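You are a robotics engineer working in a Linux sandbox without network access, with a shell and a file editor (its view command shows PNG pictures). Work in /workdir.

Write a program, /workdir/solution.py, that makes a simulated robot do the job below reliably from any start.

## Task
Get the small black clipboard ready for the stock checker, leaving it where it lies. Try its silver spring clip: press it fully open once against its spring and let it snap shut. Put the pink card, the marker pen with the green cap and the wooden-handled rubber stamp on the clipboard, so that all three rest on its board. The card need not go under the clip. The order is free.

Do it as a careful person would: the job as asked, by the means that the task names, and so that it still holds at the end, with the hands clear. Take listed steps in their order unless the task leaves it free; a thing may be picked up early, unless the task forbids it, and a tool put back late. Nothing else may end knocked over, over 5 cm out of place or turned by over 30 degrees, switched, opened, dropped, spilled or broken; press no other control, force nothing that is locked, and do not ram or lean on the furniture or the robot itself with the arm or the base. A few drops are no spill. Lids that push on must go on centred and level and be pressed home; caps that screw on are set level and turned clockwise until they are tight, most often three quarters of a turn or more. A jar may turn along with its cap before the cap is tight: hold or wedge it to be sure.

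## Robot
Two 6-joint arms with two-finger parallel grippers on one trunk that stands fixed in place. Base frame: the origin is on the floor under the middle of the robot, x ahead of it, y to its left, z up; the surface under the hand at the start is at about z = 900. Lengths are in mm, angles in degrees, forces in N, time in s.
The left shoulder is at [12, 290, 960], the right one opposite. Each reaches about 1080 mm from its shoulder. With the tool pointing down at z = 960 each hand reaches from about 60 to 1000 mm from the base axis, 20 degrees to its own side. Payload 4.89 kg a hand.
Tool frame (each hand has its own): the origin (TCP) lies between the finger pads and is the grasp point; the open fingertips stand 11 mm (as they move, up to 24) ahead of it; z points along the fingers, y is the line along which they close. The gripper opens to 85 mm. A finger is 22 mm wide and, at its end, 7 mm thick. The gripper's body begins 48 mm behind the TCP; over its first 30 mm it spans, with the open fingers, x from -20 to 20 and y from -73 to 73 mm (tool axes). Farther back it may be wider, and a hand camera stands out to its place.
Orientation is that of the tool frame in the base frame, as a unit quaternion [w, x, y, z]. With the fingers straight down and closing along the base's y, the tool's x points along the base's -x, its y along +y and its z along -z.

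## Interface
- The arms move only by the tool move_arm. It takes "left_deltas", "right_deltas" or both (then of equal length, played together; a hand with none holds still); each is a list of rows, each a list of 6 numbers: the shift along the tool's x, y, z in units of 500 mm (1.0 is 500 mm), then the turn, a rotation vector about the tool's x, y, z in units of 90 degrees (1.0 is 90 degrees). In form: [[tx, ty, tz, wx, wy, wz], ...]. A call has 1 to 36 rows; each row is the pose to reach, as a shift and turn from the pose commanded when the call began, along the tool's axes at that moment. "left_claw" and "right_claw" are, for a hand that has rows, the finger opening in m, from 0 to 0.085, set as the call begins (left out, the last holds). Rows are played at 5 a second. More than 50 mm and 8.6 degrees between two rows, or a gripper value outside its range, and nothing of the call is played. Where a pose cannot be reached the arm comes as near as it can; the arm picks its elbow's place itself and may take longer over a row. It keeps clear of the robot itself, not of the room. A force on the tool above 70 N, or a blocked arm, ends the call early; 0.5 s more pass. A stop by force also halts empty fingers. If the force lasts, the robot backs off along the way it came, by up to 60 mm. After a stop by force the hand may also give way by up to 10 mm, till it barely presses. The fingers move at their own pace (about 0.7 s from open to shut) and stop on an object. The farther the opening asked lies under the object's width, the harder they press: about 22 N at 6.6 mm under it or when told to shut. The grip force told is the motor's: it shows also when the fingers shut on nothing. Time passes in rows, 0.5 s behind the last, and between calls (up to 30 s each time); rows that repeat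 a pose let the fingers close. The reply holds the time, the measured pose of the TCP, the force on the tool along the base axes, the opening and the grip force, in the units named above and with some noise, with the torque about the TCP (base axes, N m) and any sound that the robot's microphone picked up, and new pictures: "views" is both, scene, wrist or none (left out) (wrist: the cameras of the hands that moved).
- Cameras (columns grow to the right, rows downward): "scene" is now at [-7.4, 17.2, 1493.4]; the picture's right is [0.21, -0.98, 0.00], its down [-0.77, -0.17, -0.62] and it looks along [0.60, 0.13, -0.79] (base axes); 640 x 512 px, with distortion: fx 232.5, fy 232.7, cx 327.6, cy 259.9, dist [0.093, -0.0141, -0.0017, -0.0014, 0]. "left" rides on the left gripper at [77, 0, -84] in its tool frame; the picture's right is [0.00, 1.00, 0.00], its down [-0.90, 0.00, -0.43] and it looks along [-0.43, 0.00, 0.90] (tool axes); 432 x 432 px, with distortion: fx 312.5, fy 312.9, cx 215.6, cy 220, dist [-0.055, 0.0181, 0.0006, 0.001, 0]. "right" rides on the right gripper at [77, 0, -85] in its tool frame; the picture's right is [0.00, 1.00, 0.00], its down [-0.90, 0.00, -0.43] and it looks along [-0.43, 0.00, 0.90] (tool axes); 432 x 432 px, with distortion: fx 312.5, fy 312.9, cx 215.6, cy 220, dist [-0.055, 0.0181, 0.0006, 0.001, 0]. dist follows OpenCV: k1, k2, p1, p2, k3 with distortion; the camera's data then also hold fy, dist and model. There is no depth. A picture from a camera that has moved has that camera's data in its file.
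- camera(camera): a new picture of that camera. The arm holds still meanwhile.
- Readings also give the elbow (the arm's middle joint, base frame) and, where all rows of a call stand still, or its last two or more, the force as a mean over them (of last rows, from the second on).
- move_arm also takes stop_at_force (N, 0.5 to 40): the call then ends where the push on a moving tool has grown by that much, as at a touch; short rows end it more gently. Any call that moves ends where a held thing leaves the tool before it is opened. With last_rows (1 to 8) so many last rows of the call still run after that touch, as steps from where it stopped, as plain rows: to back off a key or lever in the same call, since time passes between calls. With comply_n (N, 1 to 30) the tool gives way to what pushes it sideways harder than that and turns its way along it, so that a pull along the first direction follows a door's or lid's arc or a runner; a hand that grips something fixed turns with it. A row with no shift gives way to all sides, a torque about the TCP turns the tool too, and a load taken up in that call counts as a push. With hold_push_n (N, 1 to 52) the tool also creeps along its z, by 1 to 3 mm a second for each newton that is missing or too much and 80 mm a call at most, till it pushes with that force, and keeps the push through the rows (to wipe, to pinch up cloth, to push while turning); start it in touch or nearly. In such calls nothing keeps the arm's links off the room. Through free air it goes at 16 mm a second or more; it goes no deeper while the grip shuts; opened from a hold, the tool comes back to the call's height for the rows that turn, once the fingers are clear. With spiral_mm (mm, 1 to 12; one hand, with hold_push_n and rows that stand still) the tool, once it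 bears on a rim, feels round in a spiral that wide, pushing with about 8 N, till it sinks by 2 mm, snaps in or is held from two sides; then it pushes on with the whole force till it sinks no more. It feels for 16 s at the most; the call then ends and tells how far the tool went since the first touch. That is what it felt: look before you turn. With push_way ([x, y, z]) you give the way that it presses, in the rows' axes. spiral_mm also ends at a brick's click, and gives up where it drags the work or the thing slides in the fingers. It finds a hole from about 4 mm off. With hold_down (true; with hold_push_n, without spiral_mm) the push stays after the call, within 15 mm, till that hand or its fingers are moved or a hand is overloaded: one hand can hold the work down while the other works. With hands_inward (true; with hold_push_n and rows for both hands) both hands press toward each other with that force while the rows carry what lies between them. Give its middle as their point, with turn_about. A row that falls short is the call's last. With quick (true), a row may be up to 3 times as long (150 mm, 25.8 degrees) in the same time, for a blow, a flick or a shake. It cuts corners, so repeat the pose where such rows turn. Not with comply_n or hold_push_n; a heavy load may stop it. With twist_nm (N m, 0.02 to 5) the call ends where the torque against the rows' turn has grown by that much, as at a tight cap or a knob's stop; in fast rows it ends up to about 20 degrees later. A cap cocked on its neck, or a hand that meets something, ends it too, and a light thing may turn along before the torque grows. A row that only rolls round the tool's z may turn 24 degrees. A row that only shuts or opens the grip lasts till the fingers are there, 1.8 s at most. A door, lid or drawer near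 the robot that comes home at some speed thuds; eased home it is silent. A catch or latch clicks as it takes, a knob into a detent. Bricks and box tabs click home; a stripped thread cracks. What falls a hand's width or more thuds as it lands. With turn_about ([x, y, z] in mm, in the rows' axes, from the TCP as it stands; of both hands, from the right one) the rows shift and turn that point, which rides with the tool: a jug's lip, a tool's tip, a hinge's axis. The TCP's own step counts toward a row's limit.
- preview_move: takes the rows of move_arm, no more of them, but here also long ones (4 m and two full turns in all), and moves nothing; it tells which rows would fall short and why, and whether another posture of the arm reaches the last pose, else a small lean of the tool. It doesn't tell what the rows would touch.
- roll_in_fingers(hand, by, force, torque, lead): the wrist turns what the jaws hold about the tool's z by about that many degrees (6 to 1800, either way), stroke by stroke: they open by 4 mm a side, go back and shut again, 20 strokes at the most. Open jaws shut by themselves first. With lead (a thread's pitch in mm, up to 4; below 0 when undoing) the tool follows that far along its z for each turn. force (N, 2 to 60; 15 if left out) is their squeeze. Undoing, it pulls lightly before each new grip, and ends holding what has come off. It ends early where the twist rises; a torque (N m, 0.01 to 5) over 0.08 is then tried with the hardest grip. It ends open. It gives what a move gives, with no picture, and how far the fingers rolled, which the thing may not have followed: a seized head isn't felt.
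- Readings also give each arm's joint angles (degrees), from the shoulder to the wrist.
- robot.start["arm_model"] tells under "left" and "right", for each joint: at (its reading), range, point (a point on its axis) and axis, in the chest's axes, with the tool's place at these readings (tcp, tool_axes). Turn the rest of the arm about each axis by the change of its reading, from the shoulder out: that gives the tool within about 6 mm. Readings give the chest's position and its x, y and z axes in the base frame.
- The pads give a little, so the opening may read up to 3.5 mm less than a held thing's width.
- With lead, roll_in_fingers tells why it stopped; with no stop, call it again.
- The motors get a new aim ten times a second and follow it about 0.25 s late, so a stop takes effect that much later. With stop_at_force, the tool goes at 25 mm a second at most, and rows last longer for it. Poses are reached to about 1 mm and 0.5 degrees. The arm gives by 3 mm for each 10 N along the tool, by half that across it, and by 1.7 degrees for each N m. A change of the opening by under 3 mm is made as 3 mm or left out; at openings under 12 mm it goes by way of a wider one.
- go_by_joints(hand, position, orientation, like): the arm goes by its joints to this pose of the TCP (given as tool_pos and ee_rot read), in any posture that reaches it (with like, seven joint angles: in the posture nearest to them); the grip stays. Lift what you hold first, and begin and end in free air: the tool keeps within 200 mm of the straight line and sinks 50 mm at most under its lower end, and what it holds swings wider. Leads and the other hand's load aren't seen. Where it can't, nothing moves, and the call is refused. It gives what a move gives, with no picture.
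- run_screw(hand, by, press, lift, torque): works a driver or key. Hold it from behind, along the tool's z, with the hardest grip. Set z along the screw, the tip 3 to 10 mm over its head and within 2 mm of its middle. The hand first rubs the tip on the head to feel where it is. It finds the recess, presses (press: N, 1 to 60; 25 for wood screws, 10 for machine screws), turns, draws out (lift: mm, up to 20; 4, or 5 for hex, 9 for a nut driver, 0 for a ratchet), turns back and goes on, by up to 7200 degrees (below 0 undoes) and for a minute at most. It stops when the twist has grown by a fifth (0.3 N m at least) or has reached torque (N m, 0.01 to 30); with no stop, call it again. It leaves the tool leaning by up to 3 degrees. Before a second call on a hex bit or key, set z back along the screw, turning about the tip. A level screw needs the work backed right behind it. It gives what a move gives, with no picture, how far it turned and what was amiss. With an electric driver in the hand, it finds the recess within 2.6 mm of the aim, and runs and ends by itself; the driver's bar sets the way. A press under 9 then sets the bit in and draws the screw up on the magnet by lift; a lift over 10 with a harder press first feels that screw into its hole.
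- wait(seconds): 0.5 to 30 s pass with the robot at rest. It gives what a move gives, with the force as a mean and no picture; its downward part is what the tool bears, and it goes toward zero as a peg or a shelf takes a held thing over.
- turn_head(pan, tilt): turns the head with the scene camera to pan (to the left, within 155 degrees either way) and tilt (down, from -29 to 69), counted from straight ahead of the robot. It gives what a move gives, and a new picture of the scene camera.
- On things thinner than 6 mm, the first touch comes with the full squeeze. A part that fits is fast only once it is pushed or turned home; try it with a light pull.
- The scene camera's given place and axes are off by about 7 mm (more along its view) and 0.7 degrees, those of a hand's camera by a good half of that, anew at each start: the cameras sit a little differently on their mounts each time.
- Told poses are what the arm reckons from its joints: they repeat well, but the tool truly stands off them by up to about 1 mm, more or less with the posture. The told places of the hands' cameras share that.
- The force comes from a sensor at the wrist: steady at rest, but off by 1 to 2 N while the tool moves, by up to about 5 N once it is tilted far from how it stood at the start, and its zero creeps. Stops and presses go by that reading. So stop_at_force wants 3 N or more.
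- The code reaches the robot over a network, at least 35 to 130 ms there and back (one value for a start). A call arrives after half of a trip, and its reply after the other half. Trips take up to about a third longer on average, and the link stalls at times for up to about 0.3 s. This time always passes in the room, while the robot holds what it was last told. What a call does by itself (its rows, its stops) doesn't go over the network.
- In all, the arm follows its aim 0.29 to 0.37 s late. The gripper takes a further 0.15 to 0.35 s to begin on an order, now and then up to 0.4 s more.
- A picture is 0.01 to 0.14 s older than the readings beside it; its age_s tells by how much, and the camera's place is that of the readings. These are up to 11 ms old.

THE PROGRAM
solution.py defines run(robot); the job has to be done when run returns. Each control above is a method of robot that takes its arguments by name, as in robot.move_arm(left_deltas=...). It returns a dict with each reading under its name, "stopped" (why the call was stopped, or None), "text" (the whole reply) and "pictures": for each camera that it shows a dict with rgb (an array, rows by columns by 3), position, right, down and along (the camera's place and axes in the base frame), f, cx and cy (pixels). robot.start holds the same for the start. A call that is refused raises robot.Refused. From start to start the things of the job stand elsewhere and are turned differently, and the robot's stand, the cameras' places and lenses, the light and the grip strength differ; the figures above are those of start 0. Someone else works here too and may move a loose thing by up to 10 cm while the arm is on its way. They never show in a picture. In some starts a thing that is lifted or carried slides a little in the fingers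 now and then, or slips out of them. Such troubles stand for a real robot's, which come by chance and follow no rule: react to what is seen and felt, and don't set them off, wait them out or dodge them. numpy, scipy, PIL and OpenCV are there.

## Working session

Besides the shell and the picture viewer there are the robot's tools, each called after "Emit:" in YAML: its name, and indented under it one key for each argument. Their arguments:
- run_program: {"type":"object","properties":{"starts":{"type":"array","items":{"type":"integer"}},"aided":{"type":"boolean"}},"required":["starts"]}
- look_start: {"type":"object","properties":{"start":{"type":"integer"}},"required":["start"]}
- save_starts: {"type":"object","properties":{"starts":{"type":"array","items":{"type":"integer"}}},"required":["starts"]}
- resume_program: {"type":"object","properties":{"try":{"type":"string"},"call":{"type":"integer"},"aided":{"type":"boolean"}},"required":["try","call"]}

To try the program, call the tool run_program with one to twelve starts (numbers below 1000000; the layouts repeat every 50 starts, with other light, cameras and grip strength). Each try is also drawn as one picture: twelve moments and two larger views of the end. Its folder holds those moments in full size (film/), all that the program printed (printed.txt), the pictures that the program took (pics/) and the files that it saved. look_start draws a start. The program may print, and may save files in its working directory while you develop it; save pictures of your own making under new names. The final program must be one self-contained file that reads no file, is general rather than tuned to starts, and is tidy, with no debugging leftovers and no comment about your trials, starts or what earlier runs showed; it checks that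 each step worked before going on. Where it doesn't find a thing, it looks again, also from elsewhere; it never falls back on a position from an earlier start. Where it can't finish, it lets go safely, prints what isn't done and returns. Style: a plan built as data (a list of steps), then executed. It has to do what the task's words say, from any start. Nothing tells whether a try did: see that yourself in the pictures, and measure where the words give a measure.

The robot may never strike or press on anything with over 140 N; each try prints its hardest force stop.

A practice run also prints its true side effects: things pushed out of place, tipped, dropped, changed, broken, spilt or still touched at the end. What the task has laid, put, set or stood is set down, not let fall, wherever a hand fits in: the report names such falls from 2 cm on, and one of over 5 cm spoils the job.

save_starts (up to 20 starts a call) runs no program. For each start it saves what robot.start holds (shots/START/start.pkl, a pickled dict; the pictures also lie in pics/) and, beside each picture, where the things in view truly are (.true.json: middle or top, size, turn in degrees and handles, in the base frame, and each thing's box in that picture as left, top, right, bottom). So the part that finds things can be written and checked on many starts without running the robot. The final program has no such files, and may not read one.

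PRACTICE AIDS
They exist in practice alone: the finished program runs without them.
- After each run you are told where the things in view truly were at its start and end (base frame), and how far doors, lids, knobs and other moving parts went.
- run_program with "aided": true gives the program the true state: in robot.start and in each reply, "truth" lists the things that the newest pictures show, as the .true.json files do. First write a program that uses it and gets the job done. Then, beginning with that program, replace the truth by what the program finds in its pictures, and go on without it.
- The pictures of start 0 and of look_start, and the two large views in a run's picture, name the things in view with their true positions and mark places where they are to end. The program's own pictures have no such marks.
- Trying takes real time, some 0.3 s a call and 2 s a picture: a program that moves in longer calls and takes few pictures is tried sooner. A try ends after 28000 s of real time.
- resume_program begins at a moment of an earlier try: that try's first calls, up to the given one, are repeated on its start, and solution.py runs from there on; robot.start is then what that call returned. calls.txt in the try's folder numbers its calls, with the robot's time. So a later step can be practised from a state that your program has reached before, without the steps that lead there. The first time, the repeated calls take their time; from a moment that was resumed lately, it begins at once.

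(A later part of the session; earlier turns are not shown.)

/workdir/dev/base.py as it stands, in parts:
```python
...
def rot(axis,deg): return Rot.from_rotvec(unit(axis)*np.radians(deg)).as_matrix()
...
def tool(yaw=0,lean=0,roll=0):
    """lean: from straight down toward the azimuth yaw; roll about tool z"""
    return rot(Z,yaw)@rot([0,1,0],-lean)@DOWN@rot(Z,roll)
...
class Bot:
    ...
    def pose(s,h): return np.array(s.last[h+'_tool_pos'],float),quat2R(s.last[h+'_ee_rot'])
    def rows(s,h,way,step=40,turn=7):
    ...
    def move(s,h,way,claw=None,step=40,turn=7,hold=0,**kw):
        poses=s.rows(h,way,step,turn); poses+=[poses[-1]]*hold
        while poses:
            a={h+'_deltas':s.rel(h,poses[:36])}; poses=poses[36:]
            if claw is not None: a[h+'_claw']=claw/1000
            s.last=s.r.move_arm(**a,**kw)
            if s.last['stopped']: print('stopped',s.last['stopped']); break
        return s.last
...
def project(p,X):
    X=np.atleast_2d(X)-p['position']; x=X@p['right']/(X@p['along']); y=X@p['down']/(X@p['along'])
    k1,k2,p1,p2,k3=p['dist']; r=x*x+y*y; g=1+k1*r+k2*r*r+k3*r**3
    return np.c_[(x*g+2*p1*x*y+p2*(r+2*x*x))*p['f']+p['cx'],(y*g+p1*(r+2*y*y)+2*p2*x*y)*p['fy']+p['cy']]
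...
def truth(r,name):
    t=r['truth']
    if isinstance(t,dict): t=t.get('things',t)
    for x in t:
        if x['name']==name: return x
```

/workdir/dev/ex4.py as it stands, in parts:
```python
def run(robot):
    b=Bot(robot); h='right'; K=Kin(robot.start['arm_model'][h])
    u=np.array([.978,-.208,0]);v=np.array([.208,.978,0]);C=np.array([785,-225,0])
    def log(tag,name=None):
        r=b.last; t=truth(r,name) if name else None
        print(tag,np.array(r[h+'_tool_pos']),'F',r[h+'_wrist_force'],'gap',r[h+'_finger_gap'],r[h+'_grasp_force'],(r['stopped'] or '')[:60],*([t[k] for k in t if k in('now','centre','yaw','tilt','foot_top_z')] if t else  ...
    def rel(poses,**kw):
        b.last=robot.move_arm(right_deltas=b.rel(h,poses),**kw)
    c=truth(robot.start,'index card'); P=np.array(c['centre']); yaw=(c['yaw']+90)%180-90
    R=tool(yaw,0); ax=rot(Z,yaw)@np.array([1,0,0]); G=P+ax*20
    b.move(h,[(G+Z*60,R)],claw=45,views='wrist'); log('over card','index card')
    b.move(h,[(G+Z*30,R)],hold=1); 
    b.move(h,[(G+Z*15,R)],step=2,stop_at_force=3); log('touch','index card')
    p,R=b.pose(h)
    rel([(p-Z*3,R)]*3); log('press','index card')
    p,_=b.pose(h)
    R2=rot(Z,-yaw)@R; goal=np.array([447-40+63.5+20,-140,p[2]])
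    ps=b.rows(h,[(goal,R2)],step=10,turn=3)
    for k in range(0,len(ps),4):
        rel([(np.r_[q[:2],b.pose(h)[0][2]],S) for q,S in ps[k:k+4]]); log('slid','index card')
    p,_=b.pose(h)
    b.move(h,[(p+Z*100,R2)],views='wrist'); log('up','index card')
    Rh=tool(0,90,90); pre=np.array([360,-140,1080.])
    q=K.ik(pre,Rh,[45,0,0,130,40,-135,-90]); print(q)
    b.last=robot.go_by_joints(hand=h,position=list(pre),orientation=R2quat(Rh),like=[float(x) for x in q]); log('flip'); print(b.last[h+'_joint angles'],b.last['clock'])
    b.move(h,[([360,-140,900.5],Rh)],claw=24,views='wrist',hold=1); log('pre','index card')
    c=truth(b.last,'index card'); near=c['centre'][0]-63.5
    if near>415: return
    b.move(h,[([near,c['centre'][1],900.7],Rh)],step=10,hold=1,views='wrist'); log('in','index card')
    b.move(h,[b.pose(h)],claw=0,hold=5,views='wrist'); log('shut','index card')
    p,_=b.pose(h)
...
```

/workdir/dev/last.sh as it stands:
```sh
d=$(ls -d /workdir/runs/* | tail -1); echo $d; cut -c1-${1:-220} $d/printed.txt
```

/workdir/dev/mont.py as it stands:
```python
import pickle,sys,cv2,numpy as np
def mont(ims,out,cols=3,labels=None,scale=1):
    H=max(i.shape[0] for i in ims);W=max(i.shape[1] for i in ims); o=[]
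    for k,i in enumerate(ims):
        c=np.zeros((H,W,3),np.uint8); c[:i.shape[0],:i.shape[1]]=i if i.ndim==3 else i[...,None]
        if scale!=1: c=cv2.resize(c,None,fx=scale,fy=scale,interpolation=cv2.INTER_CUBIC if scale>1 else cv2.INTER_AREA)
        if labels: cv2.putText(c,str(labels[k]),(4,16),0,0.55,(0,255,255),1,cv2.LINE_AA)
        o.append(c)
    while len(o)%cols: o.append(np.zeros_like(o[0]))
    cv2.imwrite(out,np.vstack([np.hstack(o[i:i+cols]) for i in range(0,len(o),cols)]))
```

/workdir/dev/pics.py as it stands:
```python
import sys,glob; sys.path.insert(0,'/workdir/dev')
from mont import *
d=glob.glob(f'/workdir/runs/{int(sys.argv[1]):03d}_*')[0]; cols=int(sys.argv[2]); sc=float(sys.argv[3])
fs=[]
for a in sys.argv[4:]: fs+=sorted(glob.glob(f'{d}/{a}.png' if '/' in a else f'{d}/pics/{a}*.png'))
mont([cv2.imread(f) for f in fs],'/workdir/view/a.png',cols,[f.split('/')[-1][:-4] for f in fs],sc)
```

View /workdir/view/a.png

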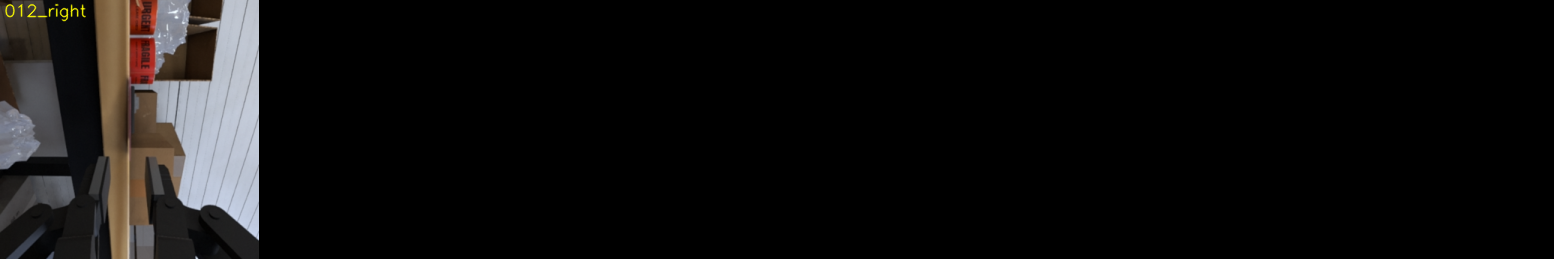

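```bash
cd /workdir; cat > dev/ex5.py <<'E'
def run(robot):
    b=Bot(robot); h='right'
    def rel(poses,**kw):
        b.last=robot.move_arm(right_deltas=b.rel(h,poses),**kw)
    def card():
        c=truth(b.last,'index card'); return np.array(c['centre']),(c['yaw']+90)%180-90
    sg=1
    for gap,dz,step in [(45,1,10),(45,3,10),(45,7,10),(45,12,10),(45,3,3),(45,7,3),(45,3,25),(0,3,10),(0,7,10),(62,5,6),(20,5,6)]:
        P,yaw=card(); R=tool(yaw,0)
        b.move(h,[(P+Z*40,R)],claw=gap,hold=3,views='wrist')
        b.move(h,[(P+Z*29,R)],hold=1)
        b.move(h,[(P+Z*15,R)],step=2,stop_at_force=3)
        p,R=b.pose(h); rel([(p-Z*dz,R)]*3); F0=b.last[h+'_wrist_force']
        p,R=b.pose(h); d=np.array([-20,-50,0])*sg
        rel(b.rows(h,[(p+d,rot(Z,20*sg)@R)],step=step,turn=8)); F1=b.last[h+'_wrist_force']
        p,R=b.pose(h); b.move(h,[(p+Z*25,R)],views='wrist')
        P2,y2=card()
        print('RES',gap,dz,step,'z',p[2],F0,F1,(P2-P)*sg,(y2-yaw)*sg); sg=-sg
E
cat dev/base.py dev/ex5.py | sed "s/print('stopped',s.last\['stopped'\]); //" > solution.py
```

```text
(no output)
```

Emit:
run_program:
  starts: [0]
  aided: true

```text
start 0: the program ran to its end; ended at 96 s after 66 calls; force stops 0; side effects: none; picture: runs/007_start0/film.png
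truly, at the start (base frame, mm): small clipboard clip middle [859.0, -241.0, 920.0], turned to -0.0 degrees (shut 0.0, open 25.0); index card middle [556.0, -154.0, 901.0], turned 157.0 degrees; small clipboard middle [785.0, -225.0, 909.0], turned -102.0 degrees; marker pen middle [630.0, 277.0, 908.0], turned 0.0 degrees; rubber stamp middle [728.0, 375.0, 939.0], turned 73.0 degrees; sachet middle [564.0, 136.0, 908.0]; white label roll middle [743.0, -369.0, 958.0], turned -90.0 degrees; white label roll middle [707.0, -453.0, 958.0], turned -90.0 degrees; sachet middle [594.0, 26.0, 908.0]; low open carton middle [730.0, -412.0, 952.0], turned -107.0 degrees; marker cap middle [630.0, 222.0, 910.0], turned 0.0 degrees; label roll middle [688.0, 60.0, 937.0], turned -80.0 degrees; label roll middle [765.0, -105.0, 929.0], turned -70.0 degrees; handwritten note middle [555.0, -615.0, 900.0], its own corners [[520.0, -541.0, 901.0], [493.0, -668.0, 900.0], [590.0, -689.0, 900.0], [617.0, -562.0, 900.0]], 100% lying open; label roll middle [778.0, 5.0, 929.0], turned -20.0 degrees
truly, at the end (base frame, mm): small clipboard clip middle [859.0, -241.0, 920.0], turned to -0.0 degrees (shut 0.0, open 25.0); index card middle [529.0, -183.0, 901.0], turned 166.0 degrees; small clipboard middle [785.0, -225.0, 909.0], turned -102.0 degrees; marker pen middle [630.0, 277.0, 908.0], turned 0.0 degrees; rubber stamp middle [728.0, 375.0, 939.0], turned 73.0 degrees; sachet middle [594.0, 26.0, 908.0]; label roll middle [765.0, -105.0, 929.0], turned -70.0 degrees; low open carton middle [730.0, -412.0, 952.0], turned -107.0 degrees; label roll middle [688.0, 60.0, 937.0], turned -80.0 degrees; sachet middle [564.0, 136.0, 908.0]; label roll middle [778.0, 5.0, 929.0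], turned -20.0 degrees; marker cap middle [630.0, 222.0, 910.0], turned 0.0 degrees; wad of clear bags middle [890.0, 3.0, 963.0]; handwritten note middle [555.0, -615.0, 900.0], its own corners [[520.0, -541.0, 901.0], [493.0, -668.0, 900.0], [590.0, -689.0, 900.0], [617.0, -562.0, 900.0]], 100% lying open
truly, parts that move: small clipboard clip turns from 0 (shut) to 25 (open) degrees: -0 at the start, -0 to -0 on the way, -0 at the end
RES 45 1 10 z 923.5 [0.8, 0.4, 3.4] [1.0, 1.7, 3.7] [-16. -29.   0.] 11.0
RES 45 3 10 z 923.0 [-1.3, 1.2, 6.7] [0.4, -3.2, 7.8] [-12. -34.  -0.] 13.0
RES 45 7 10 z 922.6 [-2.4, -0.1, 14.5] [2.5, 5.0, 13.3] [-17. -37.   0.] 14.0
RES 45 12 10 z 922.2 [-4.8, -0.4, 25.1] [-3.0, -9.1, 22.6] [-17. -45.  -0.] 17.0
RES 45 3 3 z 923.4 [-0.3, 0.8, 6.3] [1.8, 2.0, 7.0] [-18. -38.   0.] 18.0
RES 45 7 3 z 922.6 [0.1, -0.3, 14.9] [-1.2, -5.7, 14.1] [-19. -46.  -0.] 19.0
RES 45 3 25 z 923.0 [-1.2, 0.1, 5.7] [2.1, 3.2, 7.2] [-15. -31.   0.] 12.0
RES 0 3 10 z 925.5 [-0.6, 0.5, 6.2] [-0.4, -3.7, 9.5] [-16. -39.  -0.] 11.0
RES 0 7 10 z 925.5 [-2.1, -0.4, 15.1] [4.5, 5.5, 14.2] [-17. -43.   0.] 10.0
RES 62 5 6 z 920.1 [-1.8, 0.3, 10.0] [0.7, 0.9, 1.4] [ -8. -20.  -0.] 9.0
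RES 20 5 6 z 925.6 [-1.6, -0.2, 11.0] [1.3, 4.5, 10.5] [-16. -35.   0.] 13.0
```

```bash
cd /workdir; python3 - <<'E'
s=open('dev/ex4.py').read()
a=s.index("    c=truth(robot.start,'index card')"); e=s.index("    Rh=tool(0,90,90)")
s=s[:a]+'''    for it in range(3):
        c=truth(b.last,'index card'); P=np.array(c['centre']); yaw=(c['yaw']+90)%180-90
        goal=np.array([447-40+63.5,-140,901])
        if np.linalg.norm(goal-P)<4 and abs(yaw)<3: break
        R=tool(yaw,0); ax=rot(Z,yaw)@np.array([1,0,0]); G=P+ax*20
        b.move(h,[(G+Z*45,R)],claw=45,hold=2)
        b.move(h,[(G+Z*29,R)],hold=1); 
        b.move(h,[(G+Z*15,R)],step=2,stop_at_force=3)
        p,R=b.pose(h)
        rel([(p-Z*7,R)]*3); log('press','index card')
        p,R=b.pose(h)
        R2=rot(Z,-yaw)@R; g=np.r_[goal[:2]+[20,0],p[2]]
        b.move(h,[(g,R2)],step=3,turn=2)
        p,_=b.pose(h)
        b.move(h,[(p+Z*40,R2)],views='wrist'); log('up','index card')
    b.move(h,[(p+Z*120,R2)])
'''+s[e:]
open('dev/ex6.py','w').write(s)
E
cat dev/base.py dev/ex6.py | sed "s/print('stopped',s.last\['stopped'\]); //" > solution.py
```

```text
(no output)
```

Emit:
run_program:
  starts: [0]
  aided: true

```text
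start 0: the program ran to its end; ended at 60 s after 33 calls; force stops 0; side effects: none; picture: runs/008_start0/film.png
truly, at the start (base frame, mm): small clipboard clip middle [859.0, -241.0, 920.0], turned to -0.0 degrees (shut 0.0, open 25.0); index card middle [556.0, -154.0, 901.0], turned 157.0 degrees; small clipboard middle [785.0, -225.0, 909.0], turned -102.0 degrees; marker pen middle [630.0, 277.0, 908.0], turned 0.0 degrees; rubber stamp middle [728.0, 375.0, 939.0], turned 73.0 degrees; sachet middle [564.0, 136.0, 908.0]; white label roll middle [743.0, -369.0, 958.0], turned -90.0 degrees; white label roll middle [707.0, -453.0, 958.0], turned -90.0 degrees; sachet middle [594.0, 26.0, 908.0]; low open carton middle [730.0, -412.0, 952.0], turned -107.0 degrees; marker cap middle [630.0, 222.0, 910.0], turned 0.0 degrees; label roll middle [688.0, 60.0, 937.0], turned -80.0 degrees; label roll middle [765.0, -105.0, 929.0], turned -70.0 degrees; handwritten note middle [555.0, -615.0, 900.0], its own corners [[520.0, -541.0, 901.0], [493.0, -668.0, 900.0], [590.0, -689.0, 900.0], [617.0, -562.0, 900.0]], 100% lying open; label roll middle [778.0, 5.0, 929.0], turned -20.0 degrees
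truly, at the end (base frame, mm): small clipboard clip middle [859.0, -241.0, 920.0], turned to -0.0 degrees (shut 0.0, open 25.0); index card middle [732.0, -236.0, 913.0], turned 165.0 degrees; small clipboard middle [785.0, -225.0, 909.0], turned -102.0 degrees; marker pen middle [630.0, 277.0, 908.0], turned 0.0 degrees; rubber stamp middle [728.0, 375.0, 939.0], turned 73.0 degrees; label roll middle [765.0, -105.0, 929.0], turned -70.0 degrees; white label roll middle [743.0, -369.0, 958.0], turned -90.0 degrees; low open carton middle [730.0, -412.0, 952.0], turned -107.0 degrees; white label roll middle [707.0, -453.0, 958.0], turned -90.0 degrees; sachet middle [594.0, 26.0, 908.0]; label roll middle [778.0, 5.0, 929.0], turned -20.0 degrees; label roll middle [688.0, 60.0, 937.0], turned -80.0 degrees; sachet middle [564.0, 136.0, 908.0]; wad of clear bags middle [890.0, 3.0, 963.0]; marker cap middle [630.0, 222.0, 910.0], turned 0.0 degrees; small open carton middle [1015.0, -315.0, 950.0], turned -99.0 degrees
truly, parts that move: small clipboard clip turns from 0 (shut) to 25 (open) degrees: -0 at the start, -0 to -0 on the way, -0 at the end
press [ 575.2 -162.1  922.5] F [-2.7, 0.1, 13.4] gap 46.6 2.4  [556.0, -154.0, 901.0] 157.0 0 [900.0, 902.0]
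up [ 489.9 -140.   956.6] F [-0.1, 1.3, -0.2] gap 44.8 0.0 stopped in row 1 (right hand): the held thing left the tool; [474.0, -139.0, 901.0] 176.0 0 [900.0, 902.0]
press [ 494.7 -140.   923. ] F [-2.5, -0.7, 14.7] gap 45.9 2.7  [474.0, -139.0, 901.0] 176.0 0 [900.0, 902.0]
up [ 489.3 -140.   956.1] F [0.3, 1.1, -0.6] gap 44.8 0.1 stopped in row 1 (right hand): the held thing left the tool; [472.0, -139.0, 901.0] 177.0 0 [900.0, 902.0]
press [ 493.2 -139.5  922.8] F [-2.7, -0.2, 15.5] gap 46.2 2.7  [472.0, -139.0, 901.0] 177.0 0 [900.0, 902.0]
up [ 490.  -140.4  956.4] F [0.4, 0.3, -0.7] gap 44.8 0.0 stopped in row 1 (right hand): the held thing left the tool; [471.0, -139.0, 901.0] 177.0 0 [900.0, 902.0]
[  50.4  -11.8    0.   131.8   30.  -140.4  -90. ]
flip [ 360.2 -139.9 1079.9] F [-2.8, 0.9, -2.3] gap 44.8 0.1 
[50.3, -11.8, 0.0, 131.9, 30.3, -140.2, -90.0] 35.5
pre [ 359.3 -141.   900.4] F [-3.0, 1.1, -3.1] gap 23.7 0.0  [471.0, -139.0, 901.0] 177.0 0 [900.0, 902.0]
in [ 407.5 -139.   900.6] F [-3.1, 1.0, -2.4] gap 23.7 0.0  [471.0, -139.0, 901.0] 177.0 0 [900.0, 902.0]
shut [ 407.6 -139.   901. ] F [-3.2, 0.5, -2.0] gap 2.2 15.8  [471.0, -139.0, 901.0] 177.0 0 [900.0, 902.0]
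lift [ 406.7 -139.3 1021.1] F [-2.3, 0.3, -3.5] gap 2.2 16.7  [470.0, -140.0, 1022.0] 176.0 0 [1020.0, 1024.0]
over [ 678.4 -222.2 1017.2] F [-2.6, 0.9, -2.5] gap 2.2 16.4  [736.0, -234.0, 994.0] 165.0 22 [968.0, 1020.0]
down [ 678.8 -223.9  960.3] F [-2.0, 0.0, -2.0] gap 2.2 15.6  [736.0, -236.0, 937.0] 164.0 22 [911.0, 963.0]
[14.6, 22.0, 0.0, 100.7, 8.1, -114.4, -79.1]
open [ 678.7 -223.8  960.4] F [-2.5, 0.0, -2.5] gap 18.1 0.1  [734.0, -236.0, 932.0] 164.0 19 [910.0, 954.0]
tip -85.403124552929 942.988414801809
30 [ 672.6 -223.   954.6] F [-1.4, 0.5, -2.1] gap 18.1 0.1  [733.0, -236.0, 928.0] 164.0 15 [910.0, 945.0]
38 [ 669.  -221.9  945.9] F [-1.8, -0.1, -1.9] gap 18.1 0.0  [732.0, -236.0, 922.0] 164.0 10 [910.0, 934.0]
46 [ 665.7 -220.9  940.9] F [-1.8, 0.2, -2.0] gap 18.1 0.1  [732.0, -236.0, 918.0] 165.0 5 [911.0, 924.0]
48 [ 658.9 -219.   937.9] F [-0.8, 1.1, -0.7] gap 18.1 0.0  [732.0, -236.0, 913.0] 165.0 0 [912.0, 914.0]
48 [ 643.3 -216.6  937.6] F [-1.2, 0.0, -1.3] gap 18.1 0.0  [732.0, -236.0, 913.0] 165.0 0 [912.0, 914.0]
48 [ 633.9 -214.3  983.5] F [-1.7, 0.3, -1.1] gap 18.1 0.0  [732.0, -236.0, 913.0] 165.0 0 [912.0, 914.0]
```

```bash
cd /workdir; sh dev/last.sh | head -12; python3 dev/pics.py 8 5 0.7 01[6-9]_r 02?_r 03?_r
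```

```text
/workdir/runs/008_start0
press [ 575.2 -162.1  922.5] F [-2.7, 0.1, 13.4] gap 46.6 2.4  [556.0, -154.0, 901.0] 157.0 0 [900.0, 902.0]
up [ 489.9 -140.   956.6] F [-0.1, 1.3, -0.2] gap 44.8 0.0 stopped in row 1 (right hand): the held thing left the tool; [474.0, -139.0, 901.0] 176.0 0 [900.0, 902.0]
press [ 494.7 -140.   923. ] F [-2.5, -0.7, 14.7] gap 45.9 2.7  [474.0, -139.0, 901.0] 176.0 0 [900.0, 902.0]
up [ 489.3 -140.   956.1] F [0.3, 1.1, -0.6] gap 44.8 0.1 stopped in row 1 (right hand): the held thing left the tool; [472.0, -139.0, 901.0] 177.0 0 [900.0, 902.0]
press [ 493.2 -139.5  922.8] F [-2.7, -0.2, 15.5] gap 46.2 2.7  [472.0, -139.0, 901.0] 177.0 0 [900.0, 902.0]
up [ 490.  -140.4  956.4] F [0.4, 0.3, -0.7] gap 44.8 0.0 stopped in row 1 (right hand): the held thing left the tool; [471.0, -139.0, 901.0] 177.0 0 [900.0, 902.0]
[  50.4  -11.8    0.   131.8   30.  -140.4  -90. ]
flip [ 360.2 -139.9 1079.9] F [-2.8, 0.9, -2.3] gap 44.8 0.1 
[50.3, -11.8, 0.0, 131.9, 30.3, -140.2, -90.0] 35.5
pre [ 359.3 -141.   900.4] F [-3.0, 1.1, -3.1] gap 23.7 0.0  [471.0, -139.0, 901.0] 177.0 0 [900.0, 902.0]
in [ 407.5 -139.   900.6] F [-3.1, 1.0, -2.4] gap 23.7 0.0  [471.0, -139.0, 901.0] 177.0 0 [900.0, 902.0]
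```

View /workdir/view/a.png

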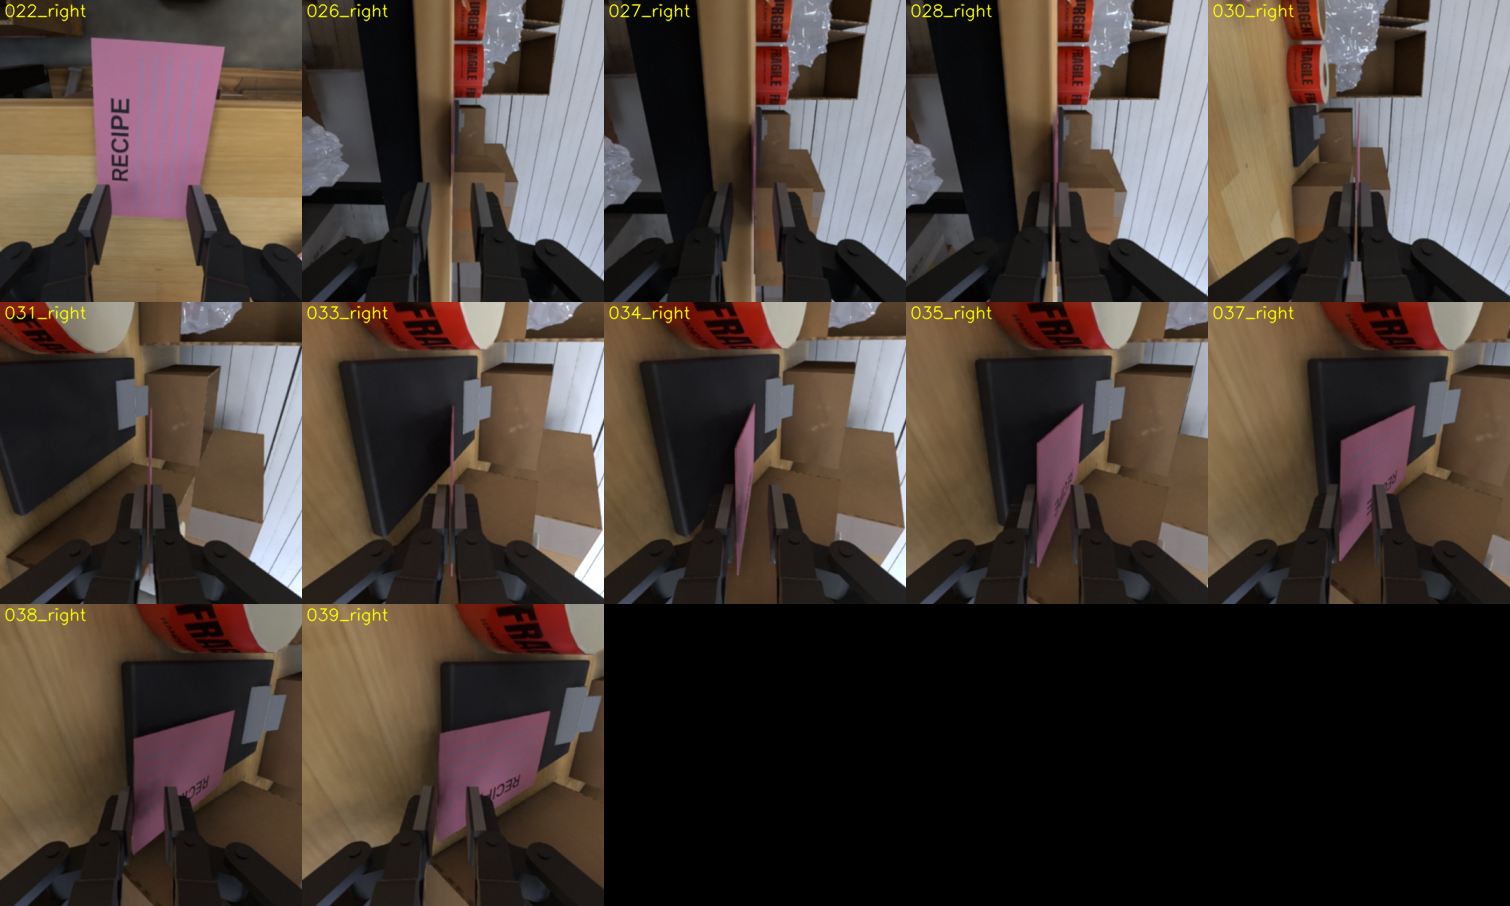

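Emit:
save_starts:
  starts: [50,51,52,53,54,55,56,57,58,59,60,61,62,63,64,65,66,67,68,69]

```text
shots/50: start.pkl, pics/000_scene.true.json, pics/000_right.true.json, pics/000_left.true.json
shots/51: start.pkl, pics/000_scene.true.json, pics/000_right.true.json, pics/000_left.true.json
shots/52: start.pkl, pics/000_scene.true.json, pics/000_right.true.json, pics/000_left.true.json
shots/53: start.pkl, pics/000_scene.true.json, pics/000_right.true.json, pics/000_left.true.json
shots/54: start.pkl, pics/000_scene.true.json, pics/000_right.true.json, pics/000_left.true.json
shots/55: start.pkl, pics/000_scene.true.json, pics/000_right.true.json, pics/000_left.true.json
shots/56: start.pkl, pics/000_scene.true.json, pics/000_right.true.json, pics/000_left.true.json
shots/57: start.pkl, pics/000_scene.true.json, pics/000_right.true.json, pics/000_left.true.json
shots/58: start.pkl, pics/000_scene.true.json, pics/000_right.true.json, pics/000_left.true.json
shots/59: start.pkl, pics/000_scene.true.json, pics/000_right.true.json, pics/000_left.true.json
shots/60: start.pkl, pics/000_scene.true.json, pics/000_right.true.json, pics/000_left.true.json
shots/61: start.pkl, pics/000_scene.true.json, pics/000_right.true.json, pics/000_left.true.json
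shots/62: start.pkl, pics/000_scene.true.json, pics/000_right.true.json, pics/000_left.true.json
shots/63: start.pkl, pics/000_scene.true.json, pics/000_right.true.json, pics/000_left.true.json
shots/64: start.pkl, pics/000_scene.true.json, pics/000_right.true.json, pics/000_left.true.json
shots/65: start.pkl, pics/000_scene.true.json, pics/000_right.true.json, pics/000_left.true.json
shots/66: start.pkl, pics/000_scene.true.json, pics/000_right.true.json, pics/000_left.true.json
shots/67: start.pkl, pics/000_scene.true.json, pics/000_right.true.json, pics/000_left.true.json
shots/68: start.pkl, pics/000_scene.true.json, pics/000_right.true.json, pics/000_left.true.json
shots/69: start.pkl, pics/000_scene.true.json, pics/000_right.true.json, pics/000_left.true.json
```

```bash
cd /workdir; cat > dev/c1.py <<'E'
import sys,json; sys.path.insert(0,'dev')
from base import *
from mont import mont
def T(s):
    o={}
    for c in ['scene','left','right']:
        for t in json.load(open(f'shots/{s}/pics/000_{c}.true.json'))['things']: o[t['name']]=t
    return o
ims=[];lab=[]
for s in [2,3,8,6,53,52,63,67]:
    st=pickle.load(open(f'shots/{s}/start.pkl','rb')); t=T(s)
    for cam in ['left','scene']:
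        p=st['pictures'][cam]; uv=project(p,t['rubber stamp']['centre'])[0]
        r=60 if cam=='left' else 40
        im=cv2.getRectSubPix(p['rgb'],(2*r,2*r),tuple(map(float,uv)))
        f=cv2.GaussianBlur(im.astype(np.float32),(0,0),1.0)+2
        L=np.log(f); a=L[...,0]-L[...,1]; bb=L[...,1]-L[...,2]
        hue=np.degrees(np.arctan2(np.sqrt(3)*(f[...,1]-f[...,2]),2*f[...,0]-f[...,1]-f[...,2]))
        k=a-0.45*bb; k-=np.median(k)
        for x in [im[...,::-1],np.clip(128+(np.median(hue)-hue)*10,0,255).astype(np.uint8),np.clip(128+k*900,0,255).astype(np.uint8)]:
            ims.append(cv2.resize(x,(180,180),interpolation=cv2.INTER_CUBIC)); lab.append(s)
mont(ims,'view/a.png',6,lab)
for s in range(50,70):
    t=T(s);t0=T(s-50); print(s,t['rubber stamp']['centre']==t0['rubber stamp']['centre'],t['index card']['centre']==t0['index card']['centre'],t['small clipboard']['centre']==t0['small clipboard']['centre'],end='; ')
E
python3 dev/c1.py
```

```text
50 True True True; 51 True True True; 52 True True True; 53 True True True; 54 True True True; 55 True True True; 56 True True True; 57 True True True; 58 True True True; 59 True True True; 60 True True True; 61 True True True; 62 True True True; 63 True True True; 64 True True True; 65 True True True; 66 True True True; 67 True True True; 68 True True True; 69 True True True; 
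```

View /workdir/view/a.png

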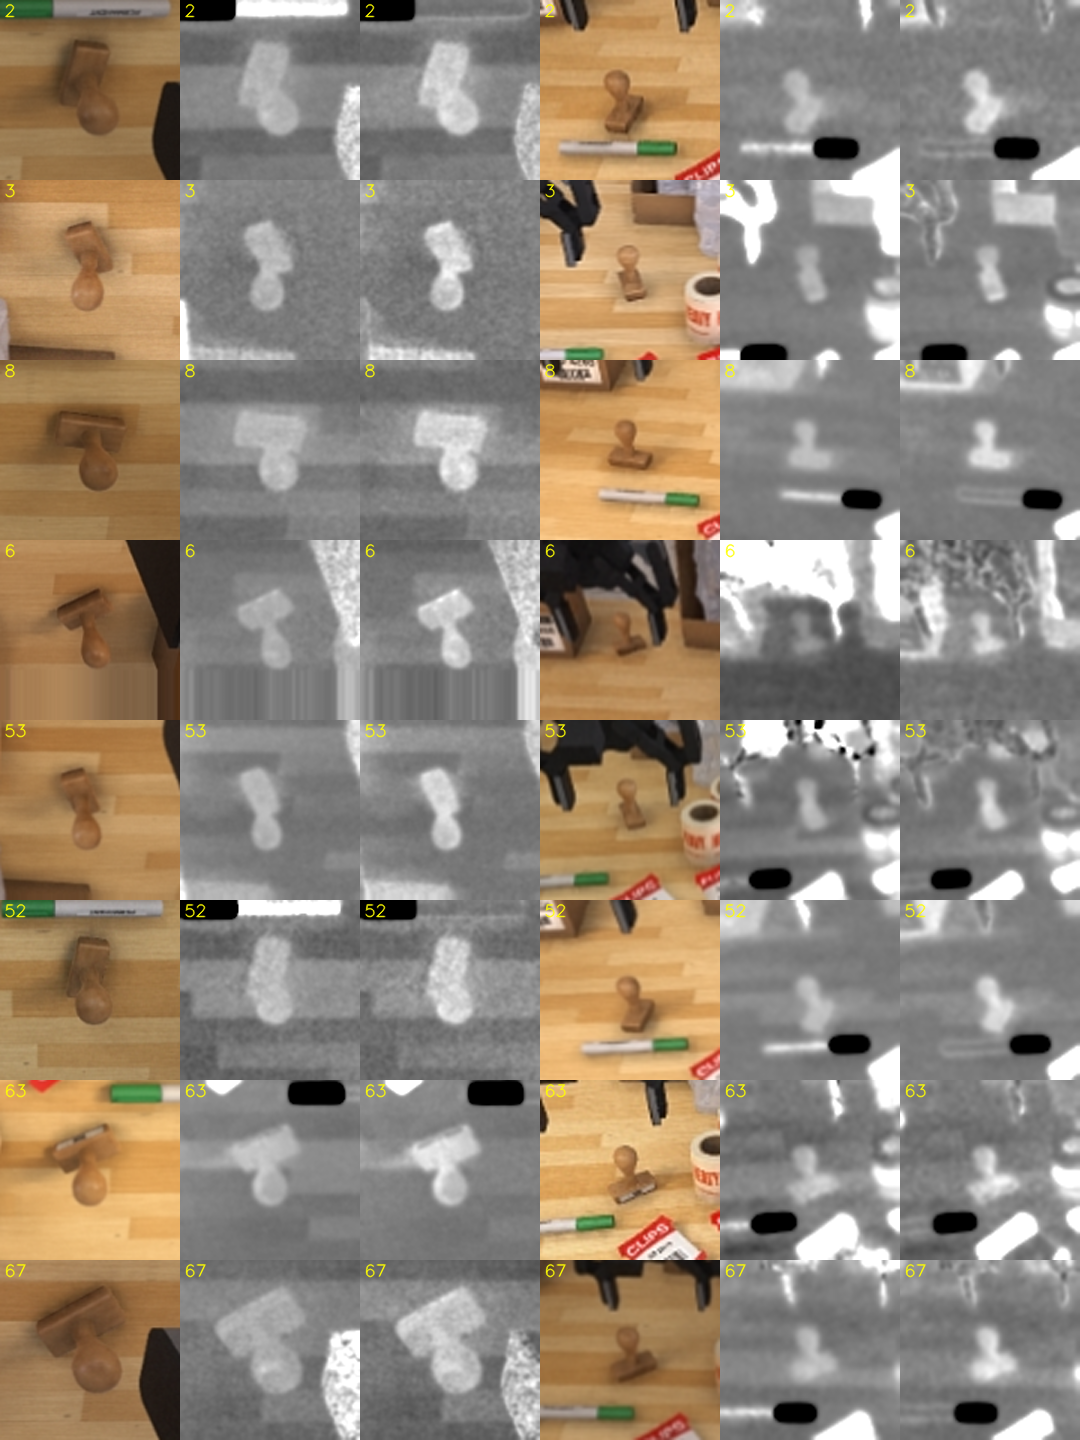

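```bash
cd /workdir; cat > dev/data.py <<'E'
import json,pickle,os
def T(s):
    o={}
    for c in ['scene','left','right']:
        for t in json.load(open(f'/workdir/shots/{s}/pics/000_{c}.true.json'))['things']: o[t['name']]=t
    return o
def ST(s): return pickle.load(open(f'/workdir/shots/{s}/start.pkl','rb'))
ALL=sorted(int(x) for x in os.listdir('/workdir/shots'))
E
cat > dev/c2.py <<'E'
import sys; sys.path.insert(0,'dev')
from base import *
from data import *
np.set_printoptions(precision=2)
R={}
def add(k,v): R.setdefault(k,[]).append(v)
for s in ALL:
    st=ST(s);t=T(s); C=np.array(t['small clipboard']['centre']); off=np.r_[C[:2]-[785,-225],0]
    u=np.array([.978,-.208,0])
    for cam in ['left','right','scene']:
        p=st['pictures'][cam]; f=cv2.GaussianBlur(p['rgb'].astype(np.float32),(0,0),1.0)+4
        L=np.log(f); a=L[...,0]-L[...,1]; b=L[...,1]-L[...,2]; l=np.log(f.mean(2))
        w=(a>.08)&(a<.55)&(b>.15)&(b<.9); w&=l>np.percentile(l[w],75)-.25
        a0,b0,l0=np.median(a[w]),np.median(b[w]),np.median(l[w])
        add('ref '+cam,[a0,b0,l0])
        F=np.dstack([a-a0,b-b0,l-l0])
        def samp(X):
            uv=np.round(project(p,X)).astype(int); H,W=a.shape
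            ok=(uv[:,0]>3)&(uv[:,0]<W-3)&(uv[:,1]>3)&(uv[:,1]<H-3)
            if cam!='scene': ok&=(uv[:,1]<262)|(abs(uv[:,0]-216)<80)
            return F[uv[ok,1],uv[ok,0]]
        c='S' if cam=='scene' else 'H'
        g=np.array([[x,y,900] for x in range(470,600,6) for y in range(220,420,6)])+off
        tb=samp(g)
        if len(tb)>400 and s not in(19,69):
            k=np.polyfit(tb[:,1],tb[:,0],1); add('slope '+c,[k[0],k[1],np.std(tb[:,0]-np.polyval(k,tb[:,1]))])
            add('table lo '+c,np.percentile(tb,3,axis=0)); add('table hi '+c,np.percentile(tb,97,axis=0))
        for n,X in [('knob',np.array(t['rubber stamp']['centre'])+[0,0,22]),('block',np.array(t['rubber stamp']['centre'])-[0,0,22]),('card',t['index card']['centre']),('cap',t['marker cap']['centre']),('body',np.array(t['marker pen']['centre'])-[0,15,0]),('board',C),('clip',C+u*66+[0,0,9]),('carton',np.array([625,-385,950])+off)]:
            v=samp(np.array([X],float))
            if len(v): add(n+' '+c,np.r_[v[0],v[0,0]-.35*v[0,1]])
for k in sorted(R): 
    v=np.array(R[k]); print(k.ljust(12),len(v),np.percentile(v,5,axis=0),np.median(v,0),np.percentile(v,95,axis=0))
E
python3 dev/c2.py
```

```text
block H      23 [ 0.1   0.   -0.68  0.09] [ 0.14  0.07 -0.54  0.11] [ 0.18  0.13 -0.36  0.13]
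block S      50 [-0.02 -0.17 -0.92  0.01] [ 0.12  0.05 -0.49  0.1 ] [ 0.17  0.13 -0.29  0.13]
board H      42 [-0.18 -0.43 -1.73 -0.04] [-0.15 -0.4  -1.54 -0.01] [-0.09 -0.36 -1.37  0.05]
board S      50 [-0.17 -0.45 -1.73 -0.03] [-0.14 -0.4  -1.53 -0.  ] [-0.1  -0.36 -1.39  0.04]
body H       42 [-0.2  -0.42 -0.1  -0.06] [-0.18 -0.4   0.16 -0.04] [-0.09 -0.25  0.21 -0.  ]
body S       50 [-0.39 -0.35 -0.32 -0.38] [-0.14 -0.27  0.02 -0.03] [-0.03 -0.05  0.18  0.01]
cap H        49 [-1.01  0.07 -0.75 -1.06] [-0.89  0.13 -0.59 -0.93] [-0.6   0.21 -0.49 -0.67]
cap S        50 [-0.78 -0.   -0.64 -0.84] [-0.59  0.15 -0.53 -0.65] [-0.07  0.2  -0.09 -0.07]
card H       47 [ 0.16 -0.62 -0.05  0.37] [ 0.22 -0.59  0.03  0.41] [ 0.25 -0.56  0.1   0.46]
card S       50 [ 0.19 -0.62 -0.13  0.4 ] [ 0.22 -0.6  -0.03  0.43] [ 0.25 -0.55  0.06  0.46]
carton H     35 [ 0.15  0.16 -0.56  0.09] [ 0.21  0.19 -0.41  0.14] [ 0.25  0.27 -0.17  0.17]
carton S     50 [ 0.17  0.12 -0.62  0.13] [ 0.22  0.2  -0.48  0.15] [ 0.25  0.24 -0.39  0.19]
clip H       44 [-0.2  -0.42 -0.66 -0.05] [-0.18 -0.39 -0.48 -0.04] [-0.16 -0.35 -0.38 -0.03]
clip S       50 [-0.2  -0.42 -0.83 -0.06] [-0.18 -0.39 -0.5  -0.05] [-0.14 -0.35 -0.41 -0.02]
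knob H       18 [ 0.07 -0.05 -0.4   0.08] [ 0.1   0.01 -0.31  0.1 ] [ 0.15  0.08 -0.18  0.12]
knob S       50 [-0.07 -0.26 -1.5   0.02] [ 0.09  0.02 -0.29  0.08] [ 0.16  0.13 -0.11  0.12]
ref left     50 [0.18 0.36 4.75] [0.24 0.42 4.95] [0.28 0.47 5.19]
ref right    50 [0.18 0.34 4.86] [0.22 0.41 5.04] [0.28 0.47 5.26]
ref scene    50 [0.18 0.34 4.88] [0.23 0.41 5.05] [0.28 0.47 5.27]
slope H      47 [ 0.48 -0.01  0.  ] [ 0.52 -0.01  0.  ] [ 0.77 -0.    0.01]
slope S      48 [ 0.47 -0.04  0.  ] [ 0.53 -0.01  0.  ] [ 0.92 -0.    0.01]
table hi H   47 [0.   0.03 0.14] [0.01 0.04 0.17] [0.02 0.05 0.21]
table hi S   48 [-0.02  0.02  0.14] [0.01 0.03 0.19] [0.01 0.05 0.21]
table lo H   47 [-0.1  -0.1  -0.03] [-0.06 -0.09  0.01] [-0.05 -0.08  0.06]
table lo S   48 [-0.13 -0.1  -0.03] [-0.05 -0.08  0.05] [-0.05 -0.07  0.09]
```

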